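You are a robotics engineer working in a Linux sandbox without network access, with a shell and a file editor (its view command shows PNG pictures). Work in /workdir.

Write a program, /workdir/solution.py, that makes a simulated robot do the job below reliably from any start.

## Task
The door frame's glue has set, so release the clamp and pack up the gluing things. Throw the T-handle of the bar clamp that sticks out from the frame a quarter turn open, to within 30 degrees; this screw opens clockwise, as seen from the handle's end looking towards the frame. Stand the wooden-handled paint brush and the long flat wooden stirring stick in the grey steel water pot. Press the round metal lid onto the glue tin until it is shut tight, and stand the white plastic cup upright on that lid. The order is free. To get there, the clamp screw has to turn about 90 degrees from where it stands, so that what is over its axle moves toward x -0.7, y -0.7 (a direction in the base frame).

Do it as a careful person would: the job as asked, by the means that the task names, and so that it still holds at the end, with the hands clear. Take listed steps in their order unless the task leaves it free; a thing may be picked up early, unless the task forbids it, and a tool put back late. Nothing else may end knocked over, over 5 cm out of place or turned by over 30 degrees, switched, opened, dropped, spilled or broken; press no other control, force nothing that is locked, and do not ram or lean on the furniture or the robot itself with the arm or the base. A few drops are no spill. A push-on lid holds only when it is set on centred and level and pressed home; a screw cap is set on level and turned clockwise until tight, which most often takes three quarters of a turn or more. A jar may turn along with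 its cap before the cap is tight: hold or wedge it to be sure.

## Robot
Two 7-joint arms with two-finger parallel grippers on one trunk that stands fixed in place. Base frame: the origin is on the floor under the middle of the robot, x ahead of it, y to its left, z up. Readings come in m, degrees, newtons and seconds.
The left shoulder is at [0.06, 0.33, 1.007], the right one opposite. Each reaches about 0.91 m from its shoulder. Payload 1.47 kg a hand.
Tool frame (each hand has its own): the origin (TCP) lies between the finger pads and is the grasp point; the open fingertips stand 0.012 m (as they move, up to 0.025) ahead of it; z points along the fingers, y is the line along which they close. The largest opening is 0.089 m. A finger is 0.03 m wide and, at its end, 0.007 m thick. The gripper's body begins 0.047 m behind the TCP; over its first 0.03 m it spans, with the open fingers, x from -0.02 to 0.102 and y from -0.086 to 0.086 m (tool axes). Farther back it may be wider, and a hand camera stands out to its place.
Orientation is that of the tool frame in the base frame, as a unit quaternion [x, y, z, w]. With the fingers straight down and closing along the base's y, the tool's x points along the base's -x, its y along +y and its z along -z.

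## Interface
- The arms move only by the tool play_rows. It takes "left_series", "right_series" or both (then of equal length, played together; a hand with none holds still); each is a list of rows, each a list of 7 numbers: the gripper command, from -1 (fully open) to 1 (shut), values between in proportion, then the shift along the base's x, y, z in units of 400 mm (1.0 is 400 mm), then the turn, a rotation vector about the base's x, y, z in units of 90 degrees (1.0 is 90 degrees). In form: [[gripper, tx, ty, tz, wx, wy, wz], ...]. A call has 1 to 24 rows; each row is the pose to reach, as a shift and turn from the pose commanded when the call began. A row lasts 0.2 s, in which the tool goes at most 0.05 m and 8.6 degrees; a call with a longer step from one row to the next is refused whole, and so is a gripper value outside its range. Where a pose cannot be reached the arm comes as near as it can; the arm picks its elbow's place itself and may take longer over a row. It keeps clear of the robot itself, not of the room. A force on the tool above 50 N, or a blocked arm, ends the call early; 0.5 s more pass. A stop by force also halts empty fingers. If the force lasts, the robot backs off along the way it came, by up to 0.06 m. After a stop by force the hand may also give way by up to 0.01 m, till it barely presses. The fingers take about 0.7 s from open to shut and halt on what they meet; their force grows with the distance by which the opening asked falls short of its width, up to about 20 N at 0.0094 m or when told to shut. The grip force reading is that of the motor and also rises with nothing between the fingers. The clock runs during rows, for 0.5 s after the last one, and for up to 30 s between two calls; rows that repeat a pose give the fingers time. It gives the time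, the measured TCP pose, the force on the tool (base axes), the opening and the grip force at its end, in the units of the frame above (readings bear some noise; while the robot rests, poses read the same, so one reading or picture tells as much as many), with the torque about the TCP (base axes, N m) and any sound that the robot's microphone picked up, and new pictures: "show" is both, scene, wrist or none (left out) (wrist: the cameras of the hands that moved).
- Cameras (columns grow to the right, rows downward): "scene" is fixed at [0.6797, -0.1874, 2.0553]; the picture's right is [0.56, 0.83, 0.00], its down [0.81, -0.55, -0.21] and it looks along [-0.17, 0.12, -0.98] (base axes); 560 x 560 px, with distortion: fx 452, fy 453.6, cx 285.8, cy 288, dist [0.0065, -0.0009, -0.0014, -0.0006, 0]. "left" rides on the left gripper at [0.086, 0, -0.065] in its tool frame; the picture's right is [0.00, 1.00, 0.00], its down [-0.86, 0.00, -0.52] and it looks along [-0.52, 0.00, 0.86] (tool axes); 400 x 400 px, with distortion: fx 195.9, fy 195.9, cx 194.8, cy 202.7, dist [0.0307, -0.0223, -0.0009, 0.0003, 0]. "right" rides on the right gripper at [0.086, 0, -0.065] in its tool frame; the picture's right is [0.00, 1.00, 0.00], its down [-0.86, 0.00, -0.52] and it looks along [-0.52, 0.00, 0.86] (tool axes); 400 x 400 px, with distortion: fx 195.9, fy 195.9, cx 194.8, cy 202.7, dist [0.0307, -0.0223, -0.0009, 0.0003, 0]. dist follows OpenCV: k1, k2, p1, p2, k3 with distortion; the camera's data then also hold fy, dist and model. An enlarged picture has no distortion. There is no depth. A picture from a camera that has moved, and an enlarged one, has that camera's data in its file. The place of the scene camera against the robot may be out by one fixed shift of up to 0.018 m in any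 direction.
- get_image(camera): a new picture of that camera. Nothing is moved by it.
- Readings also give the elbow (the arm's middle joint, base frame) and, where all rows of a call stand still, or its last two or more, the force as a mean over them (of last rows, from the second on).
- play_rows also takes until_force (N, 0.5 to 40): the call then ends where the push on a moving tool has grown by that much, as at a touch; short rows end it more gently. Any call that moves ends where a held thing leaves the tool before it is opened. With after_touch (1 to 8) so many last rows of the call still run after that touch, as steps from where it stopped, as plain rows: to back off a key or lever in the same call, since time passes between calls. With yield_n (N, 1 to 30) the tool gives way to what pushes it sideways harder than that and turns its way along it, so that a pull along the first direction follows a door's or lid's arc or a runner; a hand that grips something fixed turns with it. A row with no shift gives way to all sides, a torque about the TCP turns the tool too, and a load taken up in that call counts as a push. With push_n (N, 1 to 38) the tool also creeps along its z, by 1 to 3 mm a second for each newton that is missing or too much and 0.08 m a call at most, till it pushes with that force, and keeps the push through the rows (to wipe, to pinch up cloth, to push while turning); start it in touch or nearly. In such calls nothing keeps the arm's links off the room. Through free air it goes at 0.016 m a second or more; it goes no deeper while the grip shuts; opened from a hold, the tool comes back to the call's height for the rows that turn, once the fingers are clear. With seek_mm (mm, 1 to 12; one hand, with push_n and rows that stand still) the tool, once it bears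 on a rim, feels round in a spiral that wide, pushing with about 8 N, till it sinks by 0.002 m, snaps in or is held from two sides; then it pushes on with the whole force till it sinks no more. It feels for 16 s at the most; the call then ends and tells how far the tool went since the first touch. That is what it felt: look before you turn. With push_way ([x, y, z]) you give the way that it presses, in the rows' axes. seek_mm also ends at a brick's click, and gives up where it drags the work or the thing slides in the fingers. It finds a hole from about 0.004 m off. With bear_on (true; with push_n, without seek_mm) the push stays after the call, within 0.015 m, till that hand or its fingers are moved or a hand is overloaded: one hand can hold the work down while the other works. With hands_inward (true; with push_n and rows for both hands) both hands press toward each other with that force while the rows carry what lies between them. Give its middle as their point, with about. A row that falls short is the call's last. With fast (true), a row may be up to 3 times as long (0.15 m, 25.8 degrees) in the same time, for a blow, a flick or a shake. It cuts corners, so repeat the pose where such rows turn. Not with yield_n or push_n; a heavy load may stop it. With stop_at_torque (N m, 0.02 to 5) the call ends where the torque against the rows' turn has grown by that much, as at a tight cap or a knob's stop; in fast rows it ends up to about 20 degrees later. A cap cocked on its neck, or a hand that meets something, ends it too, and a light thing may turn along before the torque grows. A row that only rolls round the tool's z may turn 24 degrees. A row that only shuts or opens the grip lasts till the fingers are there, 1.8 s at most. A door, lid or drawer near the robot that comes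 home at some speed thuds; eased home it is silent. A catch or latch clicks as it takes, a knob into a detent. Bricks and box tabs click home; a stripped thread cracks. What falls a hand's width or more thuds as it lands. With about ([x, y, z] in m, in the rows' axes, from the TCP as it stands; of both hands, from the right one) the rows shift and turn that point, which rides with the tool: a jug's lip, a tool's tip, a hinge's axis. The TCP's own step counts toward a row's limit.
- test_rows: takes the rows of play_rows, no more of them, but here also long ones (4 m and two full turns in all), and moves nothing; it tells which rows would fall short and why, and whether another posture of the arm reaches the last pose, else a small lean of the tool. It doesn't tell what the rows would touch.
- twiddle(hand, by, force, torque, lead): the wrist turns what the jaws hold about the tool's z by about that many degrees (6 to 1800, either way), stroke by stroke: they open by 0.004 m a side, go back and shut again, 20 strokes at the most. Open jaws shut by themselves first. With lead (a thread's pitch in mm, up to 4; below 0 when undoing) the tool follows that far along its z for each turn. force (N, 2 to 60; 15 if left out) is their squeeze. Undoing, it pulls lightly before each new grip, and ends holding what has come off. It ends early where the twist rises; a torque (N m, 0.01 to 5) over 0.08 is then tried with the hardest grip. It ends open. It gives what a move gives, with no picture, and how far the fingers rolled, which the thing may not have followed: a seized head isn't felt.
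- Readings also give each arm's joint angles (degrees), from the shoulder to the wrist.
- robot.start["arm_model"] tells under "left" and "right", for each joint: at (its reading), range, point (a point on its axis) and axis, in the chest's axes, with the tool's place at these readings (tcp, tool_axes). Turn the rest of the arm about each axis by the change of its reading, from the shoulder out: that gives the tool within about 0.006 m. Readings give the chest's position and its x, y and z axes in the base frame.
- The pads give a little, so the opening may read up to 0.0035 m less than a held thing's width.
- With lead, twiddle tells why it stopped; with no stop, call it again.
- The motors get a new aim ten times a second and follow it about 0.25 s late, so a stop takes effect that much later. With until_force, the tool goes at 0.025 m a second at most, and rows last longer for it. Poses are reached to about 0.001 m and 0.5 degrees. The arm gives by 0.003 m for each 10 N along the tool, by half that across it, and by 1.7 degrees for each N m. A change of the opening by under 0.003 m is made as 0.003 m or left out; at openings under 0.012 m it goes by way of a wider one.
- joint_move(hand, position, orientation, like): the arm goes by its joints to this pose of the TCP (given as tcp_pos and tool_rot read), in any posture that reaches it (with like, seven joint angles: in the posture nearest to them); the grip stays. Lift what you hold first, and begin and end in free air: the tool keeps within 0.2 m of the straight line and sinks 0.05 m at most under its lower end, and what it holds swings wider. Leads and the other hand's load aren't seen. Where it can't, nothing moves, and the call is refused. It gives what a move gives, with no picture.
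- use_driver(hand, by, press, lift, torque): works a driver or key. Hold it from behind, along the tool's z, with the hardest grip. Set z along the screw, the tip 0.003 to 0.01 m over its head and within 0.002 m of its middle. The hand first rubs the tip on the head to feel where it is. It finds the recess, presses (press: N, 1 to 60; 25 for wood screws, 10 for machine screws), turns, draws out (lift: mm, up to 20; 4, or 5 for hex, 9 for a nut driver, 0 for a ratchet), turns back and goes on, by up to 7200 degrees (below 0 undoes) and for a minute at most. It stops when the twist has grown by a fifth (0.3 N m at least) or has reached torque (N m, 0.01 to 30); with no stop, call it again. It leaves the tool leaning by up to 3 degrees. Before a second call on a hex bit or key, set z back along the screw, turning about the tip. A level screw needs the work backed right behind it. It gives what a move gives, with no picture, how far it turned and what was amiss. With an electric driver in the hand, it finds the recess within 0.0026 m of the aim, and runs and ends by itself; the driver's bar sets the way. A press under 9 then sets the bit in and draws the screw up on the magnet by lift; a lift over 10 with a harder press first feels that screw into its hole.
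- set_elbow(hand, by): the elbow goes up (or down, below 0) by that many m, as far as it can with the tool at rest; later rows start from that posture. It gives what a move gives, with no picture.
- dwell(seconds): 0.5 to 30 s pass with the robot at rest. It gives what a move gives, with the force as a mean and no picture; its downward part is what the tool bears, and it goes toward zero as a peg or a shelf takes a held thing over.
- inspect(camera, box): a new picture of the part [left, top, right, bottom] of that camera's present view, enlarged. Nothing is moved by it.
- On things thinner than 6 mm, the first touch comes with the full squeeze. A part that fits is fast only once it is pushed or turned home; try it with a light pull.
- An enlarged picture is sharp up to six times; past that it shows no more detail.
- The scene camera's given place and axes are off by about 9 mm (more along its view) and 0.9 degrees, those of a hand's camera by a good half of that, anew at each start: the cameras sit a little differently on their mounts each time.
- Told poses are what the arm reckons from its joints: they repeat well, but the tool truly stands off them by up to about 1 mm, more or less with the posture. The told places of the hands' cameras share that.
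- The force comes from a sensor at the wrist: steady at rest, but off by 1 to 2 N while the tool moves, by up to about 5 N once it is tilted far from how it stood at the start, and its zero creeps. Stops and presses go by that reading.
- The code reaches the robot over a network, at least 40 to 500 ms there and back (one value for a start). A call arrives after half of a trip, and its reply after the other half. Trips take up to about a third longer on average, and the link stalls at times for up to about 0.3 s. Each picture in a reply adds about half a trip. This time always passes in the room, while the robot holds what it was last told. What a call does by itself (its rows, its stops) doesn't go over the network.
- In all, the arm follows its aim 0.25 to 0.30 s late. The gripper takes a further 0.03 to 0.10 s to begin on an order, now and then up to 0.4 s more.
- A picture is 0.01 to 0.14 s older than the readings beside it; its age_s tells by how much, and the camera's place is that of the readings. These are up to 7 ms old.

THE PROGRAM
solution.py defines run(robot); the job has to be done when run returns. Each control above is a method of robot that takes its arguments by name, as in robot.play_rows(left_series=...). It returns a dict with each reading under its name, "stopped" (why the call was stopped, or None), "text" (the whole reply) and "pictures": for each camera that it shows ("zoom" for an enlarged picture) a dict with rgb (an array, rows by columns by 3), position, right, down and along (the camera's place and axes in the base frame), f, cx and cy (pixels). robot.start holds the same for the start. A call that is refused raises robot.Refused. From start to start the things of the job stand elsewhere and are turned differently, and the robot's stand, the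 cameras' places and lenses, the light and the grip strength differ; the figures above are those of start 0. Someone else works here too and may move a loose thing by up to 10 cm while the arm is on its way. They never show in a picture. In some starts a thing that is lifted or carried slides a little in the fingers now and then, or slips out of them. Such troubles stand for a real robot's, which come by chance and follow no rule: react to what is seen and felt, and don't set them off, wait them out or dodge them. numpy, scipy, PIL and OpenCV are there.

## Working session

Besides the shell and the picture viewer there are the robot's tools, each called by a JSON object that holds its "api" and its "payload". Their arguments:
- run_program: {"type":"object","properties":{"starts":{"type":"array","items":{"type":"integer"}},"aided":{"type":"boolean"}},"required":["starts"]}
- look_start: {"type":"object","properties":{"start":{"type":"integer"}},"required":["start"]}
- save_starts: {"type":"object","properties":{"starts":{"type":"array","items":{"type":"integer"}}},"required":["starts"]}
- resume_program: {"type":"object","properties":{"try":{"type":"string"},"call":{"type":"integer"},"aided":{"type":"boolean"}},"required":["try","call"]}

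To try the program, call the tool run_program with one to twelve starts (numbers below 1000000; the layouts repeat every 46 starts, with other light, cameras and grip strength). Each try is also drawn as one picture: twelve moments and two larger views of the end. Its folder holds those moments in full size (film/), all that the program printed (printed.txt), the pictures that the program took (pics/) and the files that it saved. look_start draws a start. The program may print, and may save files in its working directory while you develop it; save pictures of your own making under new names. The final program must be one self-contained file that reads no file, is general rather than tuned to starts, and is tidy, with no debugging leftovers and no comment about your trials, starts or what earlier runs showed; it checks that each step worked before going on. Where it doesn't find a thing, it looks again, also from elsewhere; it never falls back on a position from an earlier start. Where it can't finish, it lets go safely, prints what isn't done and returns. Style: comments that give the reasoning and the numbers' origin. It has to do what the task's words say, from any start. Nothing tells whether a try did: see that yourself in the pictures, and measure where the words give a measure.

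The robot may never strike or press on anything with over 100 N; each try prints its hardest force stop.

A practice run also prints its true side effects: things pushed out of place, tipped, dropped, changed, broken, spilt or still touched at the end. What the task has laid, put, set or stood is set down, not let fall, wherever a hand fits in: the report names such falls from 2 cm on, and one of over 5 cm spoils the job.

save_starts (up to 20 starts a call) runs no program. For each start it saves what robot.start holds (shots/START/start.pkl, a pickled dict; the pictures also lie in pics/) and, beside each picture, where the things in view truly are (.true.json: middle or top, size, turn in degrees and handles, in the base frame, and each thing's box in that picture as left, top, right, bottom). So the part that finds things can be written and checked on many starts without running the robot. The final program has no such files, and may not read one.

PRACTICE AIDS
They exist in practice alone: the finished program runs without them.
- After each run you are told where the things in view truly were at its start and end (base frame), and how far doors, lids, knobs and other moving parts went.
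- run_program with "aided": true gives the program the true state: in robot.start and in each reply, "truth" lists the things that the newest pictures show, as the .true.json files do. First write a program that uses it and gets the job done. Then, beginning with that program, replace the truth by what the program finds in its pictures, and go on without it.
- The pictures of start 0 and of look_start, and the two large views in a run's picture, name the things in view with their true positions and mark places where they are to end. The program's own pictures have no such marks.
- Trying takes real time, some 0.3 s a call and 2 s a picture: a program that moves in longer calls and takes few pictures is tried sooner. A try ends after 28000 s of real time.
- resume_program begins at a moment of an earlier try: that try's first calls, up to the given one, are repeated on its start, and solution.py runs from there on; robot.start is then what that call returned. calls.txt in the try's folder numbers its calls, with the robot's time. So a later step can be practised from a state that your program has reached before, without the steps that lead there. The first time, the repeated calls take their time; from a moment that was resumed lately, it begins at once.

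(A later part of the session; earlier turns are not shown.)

```bash
cd /workdir; cat src/c_arm.py src/d1_see.py
```

```text
# ------------------------------------------------------------------------------ moving an arm

class Arm:
    """One arm: its newest readings, and moves that raise Trouble unless they go as told."""

    def __init__(self, robot, side):
        self.robot, self.side, self.chain = robot, side, Chain(robot.start, side)
        self.read(robot.start)
        self.aim, self.opening = self.pose, FULL_OPEN      # what was last commanded
        self.load = NO_LOAD
        self.taken = None       # while it carries something: the way to put that back
        self.parked = False

    def read(self, reply):
        def reading(name):
            return np.array(reply[f"{self.side}_{name}"])
        self.pose = pose(reading("tcp_pos"), Rotation.from_quat(reading("tool_rot")).as_matrix())
        self.posture, self.force = reading("joint angles"), reading("ft_force")
        self.width, self.text = float(reading("gripper_width")), reply["text"]

    @property
    def place(self):
        return self.pose[:3, 3]

    def holds(self):
        """Whether something keeps the fingers from shutting as told; empty ones get there to 0.3 mm."""
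        return self.width > self.opening + 0.0012

    def rows(self, poses):
        """Poses as the robot's rows: shifts in units of 0.4 m and turns in units of 90 degrees."""
        poses = np.array(poses)
        shifts = (poses[:, :3, 3] - self.aim[:3, 3]) / 0.4
        turns = Rotation.from_matrix(poses[:, :3, :3] @ self.aim[:3, :3].T).as_rotvec(degrees=True) / 90
        grip = np.full(len(poses), 1.0 - 2.0 * self.opening / FULL_OPEN)
        return {f"{self.side}_series": np.column_stack([grip, shifts, turns]).tolist()}

    def play(self, poses, retries=3, **options):
        """Play the poses, 24 to a call.  Tells whether a touch that was asked for ended them."""
        self.parked = False
        for first in range(0, len(poses), 24):
            chunk = poses[first:first + 24]
            try:
                reply = self.robot.play_rows(**self.rows(chunk), **options)
            except self.robot.Refused as refusal:
                raise Trouble(f"{self.side} arm: {refusal}") from None
            self.read(reply)
            stopped = reply["stopped"] or ("a pose was out of reach" if "out of reach" in self.text else "")
            self.aim = self.pose if stopped else chunk[-1]      # the robot goes on from where it got
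            if "as much as was asked" in stopped:
                return True
            if "left the tool" in stopped and not self.taken and retries:
                # Fingertips that rest on a thing can pass for a grip; nothing has been lost.
                nearest = first + np.argmin([np.abs(each - self.pose).sum() for each in chunk])
                return self.play(self.path([poses[nearest]], 0.02) + poses[nearest + 1:], retries - 1, **options)
            if stopped:
                raise Trouble(f"{self.side} arm: {stopped}")
        return False

    def path(self, goals, step):
        """Rows' poses through the goals; they turn by 7.5 degrees at most, where 8.6 are allowed."""
        poses = [self.aim]
        for goal in goals:
            poses += between(poses[-1], goal, step, 7.5)
        return poses[1:]

    def can_go(self, goals):
        """The robot's own word on whether it reaches these poses, one after the other."""
        self.aim = self.pose
        try:
            return not goals or "fall short" not in self.robot.test_rows(**self.rows(goals))["text"]
        except self.robot.Refused:
            return False

    def move(self, *goals, step=0.04):
        """Straight moves through free air.  There the reading is the truer place to start from."""
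        self.aim = self.pose
        self.play(self.path(goals, step) + [goals[-1]])

    def push(self, *goals, step=0.005):
        """Slow moves in contact, where the arm gives and its aim lies beyond the reading."""
        self.play(self.path(goals, step) + [goals[-1]] * 2)

    def feel(self, goal, force, step=0.004):
        """Creep toward the goal; tells whether the tool met something on the way."""
        self.aim = self.pose
        return self.play(self.path([goal], step), until_force=force)

    def grip(self, opening):
        """Set the fingers; the second row gives them time to settle."""
        self.opening = opening
        self.play([self.aim] * 2)

    def jump(self, line, like):
        """Go to the line's end by a joint move; tells whether the robot agreed to it."""
        try:
            reply = self.robot.joint_move(
                hand=self.side, position=line[-1][:3, 3].tolist(), like=like.tolist(),
                orientation=Rotation.from_matrix(line[-1][:3, :3]).as_quat().tolist())
        except self.robot.Refused:
            return False
        self.read(reply)
        self.aim, self.parked = self.pose, False
        if reply["stopped"]:
            raise Trouble(f"{self.side} arm: {reply['stopped']}")
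        return True

    def lead(self, line):
        """Lead the tool along the line at 0.15 m a second or less; tells whether the robot agreed to it."""
        agreed = self.can_go(line)
        if agreed:
            self.move(*line, step=0.03)
        return agreed

    def swing(self, posture, goal):
        """Change to the posture in pieces, so that the tool keeps to the planned line.

        A joint move is quick, but would fling a thing that slips; so a load is led if it can be.
        The robot then picks the elbow's place itself, which a joint move on the spot puts right.
        """
        pieces = int(np.abs(posture - self.posture)[:7 if self.taken else 6].max() / 65.0) + 1
        for like in np.linspace(self.posture, posture, pieces + 1)[1:]:
            line = list(self.chain.forward(np.linspace(self.posture, like, 13)[1:])[0])
            if goal is not None and np.allclose(like, posture):
                line[-1] = goal
            if self.taken and self.lead(line):
                if np.abs(like - self.posture).max() > 15.0:
                    self.jump(line, like)
            elif not (self.jump(line, like) or self.lead(line)):
                raise NoRoute(f"the {self.side} arm cannot change to that posture")

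    def travel(self, posture, solids, goal=None):
        """Go to the posture (and exactly to the tool pose, if one is given) around the solids."""
        route = joint_route(self, posture, solids)
        if route is None:
            raise NoRoute(f"no clear route for the {self.side} arm")
        for via in route[:-1]:
            self.swing(via, None)
        self.swing(posture, goal)


# ------------------------------------------------------------------- finding shapes in pictures

# Pictures are read as three logarithmic tones: lightness, red over green, and green over blue.
# Steps in these do not change with a camera's brightness or colour cast.  Each kind of edge is
# the weights that make a clear step from outside to inside count 1; EITHER ignores the sign.
LIGHTER, DARKER, WOOD, ORANGE, EITHER = range(5)
KINDS = np.array([[5, 0, 0], [-5, 0, 0], [2, 5, 4], [0, 10, 1], [4, 10, 8]], np.float32)


def strength(kind, step):
    return np.sqrt(step ** 2 @ KINDS[kind] ** 2) if kind == EITHER else step @ KINDS[kind]


def edge(kind, corners, spacing, radius=0.0, half_height=0.0):
    """Pieces of an edge through the corners (x, y, z), which has the inside on its left.

    A rounded edge is given by its axis and radius, an upright side by its middle and half height.
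    Each row holds a piece's place, direction, kind, radius and half height.
    """
    corners = np.array(corners, float)
    run = np.concatenate([[0.0], np.cumsum(np.linalg.norm(np.diff(corners, axis=0), axis=1))])
    cuts = np.linspace(0.0, run[-1], max(round(run[-1] / spacing), 1) + 1)
    ends = np.column_stack([np.interp(cuts, run, column) for column in corners.T])
    return np.hstack([(ends[1:] + ends[:-1]) / 2, unit(np.diff(ends, axis=0)),
                      np.tile([kind, radius, half_height], (len(ends) - 1, 1))])


def ring(kind, radius, count=48):
    return edge(kind, [radius * flat(azimuth) for azimuth in range(0, 361, 2)], 2 * np.pi * radius / count)


def mirrored(*edges):
    """The edges together with their mirror images in the thing's long axis."""
    half = np.vstack(edges)
    return np.vstack([half, half * [1, -1, 1, -1, 1, -1, 1, 1, 1]])


@dataclass
class Shape:
    """A thing's outline in its own frame, as pieces of edges."""
    pieces: np.ndarray
    cell: float             # of the grid on which it is searched for
    symmetry: float         # it looks the same after a turn by this angle; 0 for a round thing
    sure: float             # a fit in which this share of the outline is seen is the thing
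    shade: tuple = ()       # two radii, and the limits of how much lighter it is at the first
    shown: float = 0.6      # with less than this share in view, the hidden rest counts against it

    @property
    def kinds(self):
        return self.pieces[:, 6].astype(int)

    @property
    def extent(self):
        return np.hypot(self.pieces[:, 0], self.pieces[:, 1]).max() + self.pieces[:, 7].max()

    def seen_from(self, eye):
        """The points of the outline as it appears from there, and their outward normals."""
        points, tangents, (radius, half_height) = self.pieces[:, :3], self.pieces[:, 3:6], self.pieces[:, 7:].T
        normals = unit(np.cross(tangents, eye - points))
        return points + radius[:, None] * normals + np.outer(half_height * np.sign(normals[:, 2]), UP), normals


# The outlines' sizes are read off rectified, enlarged pictures of the things.
SHAPES = {
    # The frame's origin is the stile's outer corner; the rail joins 0.12 to 0.26 along it.
    "frame": Shape(np.vstack([
        edge(ORANGE, [(*corner, -0.0215) for corner in corners], 0.02, 0.0, 0.0215)
        for corners in ([(0.5, 0), (0, 0)], [(0, 0), (0, -0.06)],
                        [(0.12, -0.16), (0.12, -0.45)], [(0.26, -0.45), (0.26, -0.15)],
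                        [(0.28, -STILE_WIDTH), (0.5, -STILE_WIDTH)])]), 0.008, 360, 0.4),
    # The handle's origin is its hub: cross bar, its end, hub, the hub's two faces, screw.
    "handle": Shape(mirrored(
        edge(EITHER, [(0, 0.016, 0), (0, 0.073, 0)], 0.005, BAR_RADIUS),
        edge(EITHER, [(0, 0.073, 0), (0, 0.016, 0)], 0.005, BAR_RADIUS),
        edge(EITHER, [(0.004, BAR_HALF, 0), (-0.004, BAR_HALF, 0)], 0.002, 0.0, 0.004),
        edge(EITHER, [(0.018, 0, 0), (0.009, 0, 0)], 0.004, 0.011),
        edge(EITHER, [(-0.009, 0, 0), (-0.018, 0, 0)], 0.004, 0.011),
        edge(EITHER, [(-0.018, 0.007, 0), (-0.018, 0, 0)], 0.003, 0.0, 0.009),
        edge(EITHER, [(0.068, 0, 0), (0.024, 0, 0)], 0.008, 0.0055)), 0.0025, 360, 0.6),
    # Round things differ in the size of their rims, and in how light they are inside.
    "lid": Shape(np.vstack([ring(EITHER, LID_RADIUS), ring(DARKER, 0.045)]), 0.002, 0, 0.55, (0.03, 0.05, -0.4, 0.5)),
    "tin": Shape(np.vstack([ring(DARKER, 0.048), ring(LIGHTER, 0.0595, 24)]), 0.002, 0, 0.55, (0.035, 0.05, -9, -0.3)),
    "cup": Shape(np.vstack([ring(DARKER, 0.0373), ring(LIGHTER, 0.039)]), 0.002, 0, 0.52, (0.036, 0.065, -0.05, 9)),
    "pot": Shape(ring(DARKER, 0.0347), 0.0015, 0, 0.7, (0.028, 0.055, -9, 0.1)),
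    # The brush: handle, the ferrule's two ends and its side, bristles.
    "brush": Shape(mirrored(
        edge(WOOD, [(x, y, -0.0085) for x, y in (
            (0.015, 0.0185), (0.003, 0.0168), (-0.012, 0.0113), (-0.022, 0.0066), (-0.032, 0.0045), (-0.042, 0.005),
            (-0.057, 0.0073), (-0.08, 0.0098), (-0.094, 0.009), (-0.105, 0.0055), (-0.109, 0.0))], 0.006, 0.006),
        edge(ORANGE, [(0.015, 0, -0.001), (0.015, 0.02, -0.001)], 0.006),
        edge(DARKER, [(0.052, 0.022, -0.001), (0.052, 0, -0.001)], 0.006),
        edge(EITHER, [(0.052, 0.0195, -0.0085), (0.016, 0.0195, -0.0085)], 0.009, 0.006),
        edge(DARKER, [(0.106, 0.0215, -0.0085), (0.056, 0.021, -0.0085)], 0.01, 0.005)), 0.003, 360, 0.55),
    # On its narrow side the brush slopes by 6 degrees, to rest on its handle's end: bristles, handle
    # from the shoulder back, and the ferrule's two ends on top, which tell it from the stick.
    "brush on edge": Shape(mirrored(
        edge(DARKER, [(x, 0, 0.108 * x - 0.026) for x in (0.104, 0.056)], 0.006, 0.008, 0.02),
        *(edge(WOOD, [(x, 0, 0.108 * x - 0.026) for x in ends], 0.009, 0.0065, half_height) for ends, half_height in (
            ((0.012, 0.0), 0.015), ((0.0, -0.018), 0.009), ((-0.018, -0.06), 0.005), ((-0.06, -0.096), 0.009))),
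        edge(ORANGE, [(0.015, 0, -0.0005), (0.015, 0.005, -0.0005)], 0.001),
        edge(DARKER, [(0.051, 0.005, 0.0035), (0.051, 0, 0.0035)], 0.001)), 0.003, 360, 0.6),
    # The stick tapers to a point.
    "stick": Shape(mirrored(
        edge(WOOD, [(0.149, 0.001, -0.004), (0.144, 0.005, -0.004), (0.112, 0.0092, -0.004)], 0.005, 0.0, 0.004),
        edge(WOOD, [(0.112, 0.0092, -0.004), (-0.147, 0.0104, -0.004)], 0.009, 0.0, 0.004),
        edge(WOOD, [(-0.15, 0.006, -0.004), (-0.15, 0, -0.004)], 0.002, 0.0, 0.004)), 0.003, 180, 0.7),
    "stick on edge": Shape(mirrored(
        edge(WOOD, [(0.147, 0.004, -0.0105), (0.12, 0.004, -0.0105)], 0.009, 0.0, 0.006),
        edge(WOOD, [(0.12, 0.004, -0.0105), (-0.147, 0.004, -0.0105)], 0.009, 0.0, 0.0095)), 0.003, 180, 0.7)}


def on_edge(name, thing):
    return abs(thing.place[2] - ON_EDGE.get(name, 0.0)) < 0.001


def shape_of(name, thing):
    return SHAPES[f"{name} on edge" if on_edge(name, thing) else name]


def twist(amounts):
    """The pose that is a shift (m) and a turn (radians) away."""
    return pose(amounts[:3], Rotation.from_rotvec(amounts[3:]).as_matrix())


def onto(eye, point, height):
    """Where the line of sight through the point is at this height."""
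    return eye + (point - eye) * (height - eye[..., 2:]) / (point - eye)[..., 2:]


def level_grid(centre, offsets):
    """Points on a level square around the centre: x grows with the columns, y with the rows."""
    return centre + np.stack(np.meshgrid(offsets, offsets, 0.0), -1)[:, :, 0]


class Picture:
    """A picture with its camera, set right by what is known of the mount's error."""

    def __init__(self, camera, data, mount, balls=NO_LOAD):
        self.camera, self.balls = camera, balls
        self.told = pose(data["position"], np.column_stack([data["right"], data["down"], data["along"]]))
        self.set_right(mount)
        self.focus = np.array([data["f"], data.get("fy", data["f"])])
        self.middle = np.array([data["cx"], data["cy"]])
        self.distortion, self.size = data.get("dist", np.zeros(5)), len(data["rgb"])
        # The 10 keep the grain of dark parts from passing for colour.
        red, green, blue = np.log(data["rgb"].astype(np.float32) + 10).transpose(2, 0, 1)
        self.tones = np.dstack([(red + green + blue) / 3, red - green, green - blue])
        # What the robot's own parts (balls in the base frame) hide is unknown.
        pixels = np.stack(np.meshgrid(*[np.arange(self.size)] * 2), -1)
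        rays = unit(np.dstack([(pixels - self.middle) / self.focus, np.ones(pixels.shape[:2])]))
        for centre, radius in zip((balls[:, :3] - self.eye) @ self.pose[:3, :3], balls[:, 3]):
            if np.linalg.norm(centre) > 1.5 * radius:
                self.tones[rays @ centre > np.sqrt(centre @ centre - radius ** 2)] = np.nan

    def set_right(self, mount):
        self.pose = self.told @ twist(mount)
        self.eye = self.pose[:3, 3]

    def project(self, points):
        local = (points - self.eye) @ self.pose[:3, :3]
        x, y = np.moveaxis(local[..., :2] / np.maximum(local[..., 2:], 1e-3), -1, 0).clip(-1.6, 1.6)
        (k1, k2, p1, p2, k3), square = self.distortion, x * x + y * y
        grow = 1 + square * (k1 + square * (k2 + square * k3))
        bent = np.stack([x * grow + 2 * p1 * x * y + p2 * (square + 2 * x * x),
                         y * grow + 2 * p2 * x * y + p1 * (square + 2 * y * y)], -1)
        return bent * self.focus + self.middle

    def pixel_at(self, point):
        """The size of a pixel there."""
        return max((point - self.eye) @ self.pose[:3, 2], 0.05) / self.focus[0]

    def tones_at(self, points):
        """The tones at a two-dimensional array of points; NaN where they are out of view."""
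        return cv2.remap(self.tones, self.project(points).astype(np.float32), None, cv2.INTER_LINEAR,
                         borderValue=(np.nan,) * 3)

    def plan(self, centre, cells, cell):
        """The level plane around the centre as a map, so many cells each way."""
        tones = self.tones_at(level_grid(centre, (np.arange(-2 * cells, 2 * cells + 2) - 0.5) * cell / 2))
        return cv2.resize(tones, None, fx=0.5, fy=0.5, interpolation=cv2.INTER_AREA)

    def search(self, shape, centre, reach, azimuths, count, allowed=None):
        """The likeliest places for the shape to lie, within reach of the centre and at its height.

        allowed(places) tells where it can be at all.  Of equal places the more central one wins.
        """
        cells, margin = int(reach / shape.cell), int(shape.extent / shape.cell) + 2
        plan = self.plan(centre, cells + margin, shape.cell)
        slope_y, slope_x = (2 * slope for slope in np.gradient(plan, axis=(0, 1)))

        @lru_cache(None)
        def edges(kind, azimuth):
            """How much each cell looks like an edge that faces that way; one out of view is a third."""
            cos, sin, _ = flat(azimuth).astype(np.float32)
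            clear = (strength(kind, -slope_x * cos - slope_y * sin)
                     - 0.7 * np.abs(strength(kind, slope_x * sin - slope_y * cos))).clip(0, 1)
            clear = np.nan_to_num(clear, nan=0.3).astype(np.float32)
            return (clear + cv2.dilate(clear, np.ones((3, 3)))) / 2

        size = 2 * cells + 1
        scores = np.zeros((len(azimuths), size, size), np.float32)
        for score, azimuth in zip(scores, azimuths):
            axes = turn(azimuth * UP)
            points, normals = (each @ axes.T for each in shape.seen_from((self.eye - centre) @ axes))
            indices = np.round(onto(self.eye - centre, points, 0.0) / shape.cell).astype(int) + margin
            for kind, (x, y, _), normal in zip(shape.kinds, indices, normals):
                x, y = np.clip([x, y], 0, 2 * margin)
                score += edges(kind, 15 * round(bearing(normal) / 15))[y:y + size, x:x + size]
        places, found = level_grid(centre, np.arange(-cells, cells + 1) * shape.cell), []
        best = scores.max(0) * (1 - 0.1 * np.linalg.norm(places - centre, axis=-1))
        if allowed:
            best *= allowed(places)
        while len(found) < count and best.max() > 0:
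            y, x = np.unravel_index(best.argmax(), best.shape)
            found.append(Thing(places[y, x], azimuths[scores[:, y, x].argmax()]))
            cv2.circle(best, (int(x), int(y)), int(0.3 * margin) + 1, 0, -1)
        return found

    def fit(self, shape, guess, freedom, reach):
        """Move the shape from the guess onto the picture's edges, which are sought within reach.

        Each row of freedom is a likely error of the guess, as a twist in the shape's frame.
        Returns the pose, and the share of the outline that is seen there.
        """
        amounts, pixel = np.zeros(len(freedom)), max(self.pixel_at(guess[:3, 3]), 0.0005)
        fine = max(pixel, 0.0008)       # the outlines are no truer than this
        for reach in (max(reach, 3 * fine), 3 * fine):
            placed = guess @ twist(amounts @ freedom)
            points, normals = shape.seen_from(apply(np.linalg.inv(placed), self.eye[None])[0])
            offsets = np.arange(-int(4 * reach / pixel) - 4, int(4 * reach / pixel) + 5) * pixel / 4
            lines = points[:, None] + offsets[:, None] * normals[:, None]
            tones = np.mean([self.tones_at(apply(placed, lines + aside * fine * shape.pieces[:, None, 3:6]))
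                             for aside in (-2, -1, 0, 1, 2)], 0)
            steps = np.array([strength(kind, line[:-8] - line[8:]) for kind, line in zip(shape.kinds, tones)])
            known = np.isfinite(steps)
            steps, offsets = np.nan_to_num(steps), offsets[4:-4]
            # The logarithm would shift an edge toward its dark side, so it is undone to place it.
            plain = steps * np.nan_to_num(np.exp((tones[:, :-8, 0] + tones[:, 8:, 0]) / 2))
            peaks = steps.clip(0, 1) * (plain >= cv2.dilate(plain, np.ones((1, 9))))
            peaks[:, [0, -1]] = 0
            # Each piece is drawn to the peaks in a window that narrows as the pieces come to agree.
            rates, before = np.hstack([normals, np.cross(points, normals)]) @ freedom.T, amounts
            for window in np.geomspace(reach / 2, 0.7 * fine, 12):
                misses = offsets - (rates @ (amounts - before))[:, None]
                pulls = peaks ** 2 * np.exp(-0.5 * (misses / window) ** 2)
                trust = 1 / (pulls.sum(1) + 0.2) / window ** 2
                amounts = amounts + np.linalg.solve(
                    rates.T * (trust * pulls.sum(1)) @ rates + np.eye(len(amounts)),
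                    rates.T @ (trust * (pulls * misses).sum(1)) - amounts)
        seen = (peaks * np.exp(-0.5 * (misses / fine) ** 4)).max(1)
        in_view = (known | (np.abs(misses) > fine)).all(1)
        return guess @ twist(amounts @ freedom), seen[in_view].sum() / max(in_view.sum(), shape.shown * len(seen))

    def fit_lying(self, shape, thing):
        """Fit a thing that lies at a known height; the camera may be a little nearer or farther."""
        sight = (thing.place - self.eye) @ thing.pose[:3, :3]
        freedom = np.diag([0.01, 0.01, 0.0, 0.0, 0.0, 0.05 * bool(shape.symmetry)])
        freedom[2, :3] = 0.003 * unit(sight) + 0.015 * sight
        placed, score = self.fit(shape, thing.pose, freedom, 2.5 * shape.cell)
        if shape.shade:
            circle = np.array([flat(azimuth) for azimuth in range(0, 360, 10)])
            inner, outer = self.tones_at(apply(placed, np.multiply.outer(shape.shade[:2], circle)))[..., 0]
            lighter = (inner - outer)[np.isfinite(inner - outer)]
            score *= len(lighter) > 0 and shape.shade[2] < np.median(lighter) < shape.shade[3]
        azimuth = thing.azimuth + wrap(bearing(placed[:3, 0]) - thing.azimuth)
        return Thing(onto(self.eye, placed[:3, 3], thing.place[2]), azimuth), score

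    def fit_stick(self, shape, thing):
        """The stick's long sides fit anywhere along it, so its ends are sought in the tones on its line.

        Either end may be the pointed one.
        """
        thing, runs = self.fit_lying(shape, thing)[0], np.arange(-0.3, 0.3, 0.002)
        line = thing.place + np.outer(runs, thing.along)
        left, middle, right = self.tones_at(np.array([line + aside * thing.across for aside in (0.02, 0.0, -0.02)]))
        # It has to stand out from both sides; from one alone, the bench does so beside a gap between boards.
        wood = np.minimum(strength(WOOD, middle - left), strength(WOOD, middle - right))
        wood = np.nan_to_num(wood.clip(0, 1) - 0.5)
        covered = np.convolve(wood, np.ones(round(shape.extent / 0.001)), "same")
        place = line[np.argmax(covered - 20 * np.abs(runs))]        # with both ends hidden it stays put
        return max((self.fit_lying(shape, Thing(place, thing.azimuth + flip)) for flip in (0, 180)),
                   key=lambda fit: fit[1])
```

```bash
cd /workdir; cat src/d2_eyes.py
```

```text
# ---------------------------------------------------------------------- looking for the things

THICKNESS = {"tin": TIN_TOP - BENCH, "lid": LID_THICK, "cup": CUP_HEIGHT, "pot": POT_TOP - BENCH,
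             "brush": 0.017, "stick": 0.008}
# How far a camera may sit off its told mount, by the robot's specification: shifts (m) and turns
# (radians) in its own axes.
MOUNT_SPREADS = {"scene": np.array([0.015, 0.015, 0.02, 0.012, 0.012, 0.012]),
                 "left": np.array([0.004, 0.004, 0.005, 0.007, 0.007, 0.007]),
                 "right": np.array([0.004, 0.004, 0.005, 0.007, 0.007, 0.007])}


def bench_solids(frame):
    """The bench and the door frame on it, from the stile's outer corner and the way that it runs."""
    def block(along, outward, top):
        centre = frame.place + np.mean(along) * frame.along + np.mean(outward) * frame.across
        return Solid(centre, top, 0.0, frame.azimuth, (np.ptp(along) / 2, np.ptp(outward) / 2))
    return {"bench": block((-1.0, 2.0), (-1.5, BENCH_MARGIN), BENCH),
            "stile": block((0.0, 2.0), (-STILE_WIDTH, 0.0), FRAME),
            "rail": block((0.12, 0.27), (-1.0, -STILE_WIDTH), FRAME),
            "clamp": block((0.18, 0.23), (0.0, 0.35), 0.86),
            "wall": block((-2.0, 2.0), (1.5, 2.0), 2.5), "shelf": block((-2.0, -1.2), (-2.0, 2.0), 2.5)}


class Eyes:
    """Where the things were last seen, and what has been learnt about the cameras.

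    Looks are taken with an arm's hand camera, or with the scene camera where no arm is given.
    """

    def __init__(self, robot, arms):
        self.robot, self.arms, self.things = robot, arms, {}
        self.mounts = {camera: np.zeros(6) for camera in MOUNT_SPREADS}
        self.sightings = []

    def picture(self, arm=None):
        camera = arm.side if arm else "scene"
        if arm:
            balls = np.vstack([finger_balls(arm.width), HAND_BALLS[:6]])
            balls = np.column_stack([apply(arm.pose, balls[:, :3]), balls[:, 3]])
        else:
            balls = np.vstack([np.column_stack(each.chain.balls(each.posture, each.width)) for each in self.arms])
        return Picture(camera, self.robot.get_image(camera=camera)["pictures"][camera], self.mounts[camera], balls)

    def enlarge(self, picture, place, extent):
        """A new picture of the part around the place, if that is much smaller than the whole."""
        corners = picture.project(place + 1.2 * extent * np.array([flat(azimuth) for azimuth in range(0, 360, 45)]))
        half = max(np.ptp(corners, axis=0).max() / 2, picture.size / 12)      # sharp up to six times
        if half > picture.size / 2.6:
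            return picture
        middle = corners.mean(0).clip(half, picture.size - half)
        reply = self.robot.inspect(camera=picture.camera, box=[int(each) for each in (*middle - half, *middle + half)])
        return Picture(picture.camera, reply["pictures"]["zoom"], self.mounts[picture.camera], picture.balls)

    def confirm(self, name, picture, guesses):
        """Fit the guesses and note the best that is surely the thing; gives its score, or else 0.

        A coarse picture is enlarged for this.
        """
        best, best_score, fit = None, 0.0, Picture.fit_stick if name == "stick" else Picture.fit_lying
        fits = sorted((picture.fit_lying(shape_of(name, each), each) for each in guesses), key=lambda each: -each[1])
        for thing, score in fits[:3]:
            shape = shape_of(name, thing)
            if score > 0.5 * shape.sure and best_score < shape.sure + 0.12:
                coarse = score < shape.sure or picture.pixel_at(thing.place) > 0.0013
                close = self.enlarge(picture, thing.place, shape.extent) if coarse else picture
                thing, score = fit(close, shape, thing)
                if score >= max(best_score, shape.sure):
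                    best, best_score = thing, score
        if best:
            self.things[name] = best
            sight = (best.place - picture.eye) @ picture.pose[:3, :3]
            self.sightings.append((name, picture.camera, picture.told, sight, best.place[2]))
        return best_score

    def region(self, name):
        """The middle and the reach of where a thing can be; all are near the frame's corner."""
        if name == "frame":
            return np.array([0.45, 0.0, FRAME]), 0.65
        frame = self.things["frame"]
        if name == "handle":
            return at_height(frame.place + 0.2 * frame.along + 0.42 * frame.across, AXLE), 0.1
        return at_height(frame.place - 0.17 * frame.along - 0.3 * frame.across, BENCH), 0.45

    def support(self, places, name):
        """The height of what a thing with its middle at these places would rest on."""
        solids = [bench_solids(self.things["frame"])[part] for part in ("bench", "stile", "rail")]
        if name in ("lid", "cup") and "tin" in self.things:
            solids.append(Solid(self.things["tin"].place, TIN_TOP if name == "lid" else LID_SHUT, TIN_RADIUS))
        return np.max([solid.top * (solid.distance(places * [1, 1, 0]) == 0) for solid in solids], 0)

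    def find(self, name, picture):
        """Search all of the picture where the thing can be, on whatever it may rest."""
        shape, (centre, reach) = SHAPES[name], self.region(name)
        if name == "frame":
            return self.confirm(name, picture, picture.search(shape, centre, reach, np.arange(0, 360, 2), 2))
        if name == "handle":
            azimuths = self.things["frame"].azimuth - 90 + np.array([-2, 0, 2])
            return self.confirm(name, picture, picture.search(shape, centre, reach, azimuths, 3))
        grid, guesses = level_grid(centre, np.arange(-reach, reach, 0.02)), []
        supports = self.support(grid, name)
        for height in np.unique(supports[supports > 0]):
            low, high = grid[supports == height].min(0), grid[supports == height].max(0)
            guesses += picture.search(shape, at_height((low + high) / 2, height + THICKNESS[name]),
                                      (high - low).max() / 2 + 0.02, np.arange(0, shape.symmetry or 1, 3),
                                      4 if height == BENCH else 2, lambda places: self.support(places, name) == height)
        if name in ON_EDGE:     # on its edge it scores over 0.88, and other thin things up to 0.7
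            shape = SHAPES[f"{name} on edge"]
            raised = picture.search(shape, at_height(centre, ON_EDGE[name]), reach, np.arange(0, shape.symmetry, 3), 4)
            guesses += [each for each in raised if picture.fit_lying(shape, each)[1] > 0.8]
        return self.confirm(name, picture, guesses)

    def follow(self, name, picture, reach=0.13):
        """Search near where the thing was, at the same height; someone may have moved it by 0.1."""
        last, shape = self.things[name], shape_of(name, self.things[name])
        azimuths = last.azimuth + (np.arange(-45, 46, 3) if shape.symmetry else np.zeros(1))
        guesses = picture.search(shape, last.place, reach, azimuths, 3)
        if name == "stick":     # from close by both ends may be hidden; then it has not moved lengthwise
            guesses = [replace(each, place=each.place + ((last.place - each.place) @ each.along) * each.along)
                       for each in guesses]
        return self.confirm(name, picture, [last] + guesses)

    def unmoved(self, name, picture):
        """Whether a thing that may be mostly hidden by the robot shows where it was."""
        last, shape = self.things[name], replace(shape_of(name, self.things[name]), shown=0.2)
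        seen, score = picture.fit_lying(shape, last)
        return score >= shape.sure and apart(seen.place, last.place) < 0.008

    def look(self, arm, name):
        """The thing as the hand's camera sees it now, or else the scene camera."""
        last, picture = self.things[name], self.picture(arm)
        if not (self.follow(name, picture) or self.unmoved(name, picture) or self.follow(name, self.picture())):
            raise Trouble(f"the {name} is not where it was")
        seen = self.things[name]
        if name == "stick":     # which end is the pointed one is better seen from afar
            seen.azimuth = last.azimuth + wrap(2 * (seen.azimuth - last.azimuth)) / 2
        return seen

    def moved(self, name):
        """Whether the scene camera sees that a thing has been moved.  If not, the closer look stands."""
        last, scene = self.things[name], self.picture()
        there = self.unmoved(name, self.enlarge(scene, last.place, SHAPES[name].extent))
        # Where the arm hides it, the tin's lower rim can pass for a lid, but scores under 0.6.
        if not there and self.follow(name, scene) > 0.66 and apart(self.things[name].place, last.place) > 0.015:
            return True
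        self.things[name] = last
        return False

    def calibrate(self):
        """Work out how the cameras really sit, from things that were seen from several sides.

        The mounts are set so that all lines of sight to one thing meet at its known height.
        """
        sightings = [each for each in self.sightings if not SHAPES[each[0]].symmetry]
        names, spreads = sorted({each[0] for each in sightings}), np.concatenate(list(MOUNT_SPREADS.values()))

        def mounts(values):
            return dict(zip(MOUNT_SPREADS, (values[:len(spreads)] * spreads).reshape(-1, 6)))

        def misses(values):
            result, twists = [values[:len(spreads)]], mounts(values)
            places = dict(zip(names, values[len(spreads):].reshape(-1, 2)))
            for name, camera, told, sight, height in sightings:
                eye, point = apply(told @ twist(twists[camera]), np.array([np.zeros(3), sight]))
                result.append((onto(eye, point, height) - self.things[name].place)[:2] / 0.0005 - places[name])
            return np.concatenate(result)
        values = np.zeros(len(spreads) + 2 * len(names))
        for loss in ("soft_l1", "cauchy"):      # the last ignores a thing that was moved meanwhile
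            values = least_squares(misses, values, loss=loss, f_scale=2.0).x
        self.mounts = mounts(values)

    def bar_angle(self, arm):
        """How far the T-handle has turned from level, as both the hand's and the scene camera see it."""
        handle, shape, angles = self.things["handle"], SHAPES["handle"], np.arange(-40, 140, 6)
        freedom = np.diag([0.003, 0.003, 0.001, 0.03, 0.0, 0.0])
        guesses = [handle.pose @ pose(np.zeros(3), turn([angle, 0, 0])) for angle in angles]
        fits = [[picture.fit(shape, guess, freedom, 0.01) for guess in guesses]
                for picture in (self.picture(arm), self.enlarge(self.picture(), handle.place, 0.11))]
        best = np.sum([[score for _, score in each] for each in fits], 0).argmax()
        placed, score = max((each[best] for each in fits), key=lambda fit: fit[1])
        if score < shape.sure:
            raise Trouble("the clamp's handle cannot be made out")
        self.things["handle"] = replace(handle, place=at_height(placed[:3, 3], AXLE))
        return float(angles[best])

    def in_hand(self, arm, name, held, end):
        """A held rod's pose in the hand, where it may have slid or pivoted about the finger pads.

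        The camera sees its face, so its distance and its pitch show in how wide it looks.  With
        end -1 the rod is held the other way round.
        """
        picture, face = self.picture(arm), pose(THICKNESS[name] / 2 * UP, np.eye(3))
        shape = replace(SHAPES[name], pieces=SHAPES[name].pieces * [end, end, 1, end, end, 1, 1, 1, 1])
        shape.pieces[:, 6] = EITHER     # the room behind it is now lighter, now darker
        pads = (np.linalg.inv(held @ face) @ [0, 0, 0.012, 1])[:3] * [1, 0, 0]
        turns = np.array([[0, 0.05, 0], [0, 0, 0.02]])
        slides = np.diag([0.004, 0.001, 0.002, 0.0, 0.0, 0.0])[:3]
        freedom = np.vstack([slides, np.hstack([np.cross(pads, turns), turns])])
        fits = [picture.fit(shape, arm.pose @ held @ face @ twist(pitch * freedom[3]), freedom, 0.004)
                for pitch in (0, -1.5, 1.5, -3, 3)]
        placed, score = max(fits, key=lambda fit: fit[1])
        seen = np.linalg.inv(arm.pose) @ placed @ np.linalg.inv(face)
        # The fit's own error puts the rod's foot up to 7 mm off, so less than that is no slip.
        foot = np.array([[shape.extent, 0.0, 0.0]])
        return seen if score > 0.5 and np.linalg.norm(apply(seen, foot) - apply(held, foot)) > 0.007 else held

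    def stands(self, name, before, after):
        """Whether a rod stands in the pot, from scene pictures taken before and after it was put there.

        Each way to lean on the rim is tried: where the rod's upper part would show, the picture
        has to have changed, and to be the colour of wood when set against the bench.
        """
        pot, length = self.things["pot"], 2 * SHAPES[name].extent
        styles = np.array(list(product(range(0, 360, 4), range(3, 31, 3))))
        outward = np.array([flat(azimuth) for azimuth in styles[:, 0]])[:, None]
        lean = np.radians(styles[:, 1])[:, None, None]
        runs = (length - THICKNESS["pot"] - np.linspace(0.02, 0.08, 9))[:, None]
        points = pot.place + 0.026 * outward + runs * (np.sin(lean) * outward + np.cos(lean) * UP)
        bench = np.nanmedian(after.plan(self.region("pot")[0], 20, 0.01), (0, 1))
        tones = after.tones_at(points)
        signs = np.minimum(strength(WOOD, tones - bench), strength(EITHER, tones - before.tones_at(points)))
        return np.nan_to_num(signs).clip(0, 1).mean(1).max() > 0.6

    def clutter(self, picture, known):
        """Solids for whatever else lies on the bench and is not hidden by the known solids.

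        Wooden tools and rags are lighter than the bench and at least as warm, a tape measure is
        blue, and a pencil red.
        """
        cell, cells = 0.004, 140
        centre = self.region("pot")[0] + 0.02 * UP
        places, tones = level_grid(centre, np.arange(-cells, cells + 1) * cell), picture.plan(centre, cells, cell)
        free = (self.support(places, "pot") == BENCH) & np.isfinite(tones[..., 0])
        for height, solid in product(np.arange(BENCH, 1.11, 0.03), known):
            if height < solid.top + 0.02:
                free &= solid.distance(onto(picture.eye, places, height) * [1, 1, 0]) > 0.015
        light, red, yellow = np.moveaxis(tones - np.median(tones[free], 0), -1, 0)
        # For each kind: where it shows, its least width and length in cells, its margin and its height.
        kinds = (((light > 0.35) & (red + yellow > 0.0), 5, 0, 0.007, 0.065),
                 (red + yellow < -0.6, 2, 0, 0.03, 0.065),
                 (red - yellow > 0.17, 1, 10, 0.007, 0.01))
        solids = []
        for odd, thinnest, shortest, radius, height in kinds:
            odd = cv2.morphologyEx((odd & free).astype(np.uint8), cv2.MORPH_OPEN, np.ones((thinnest, thinnest)))
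            for outline in cv2.findContours(odd, cv2.RETR_EXTERNAL, cv2.CHAIN_APPROX_SIMPLE)[0]:
                (x, y), sides, azimuth = cv2.minAreaRect(outline)
                if max(sides) >= shortest:
                    middle, halves = places[round(y), round(x)], cell * np.array(sides) / 2
                    solids.append(Solid(middle, BENCH + height, radius, azimuth, halves))
        return solids
```

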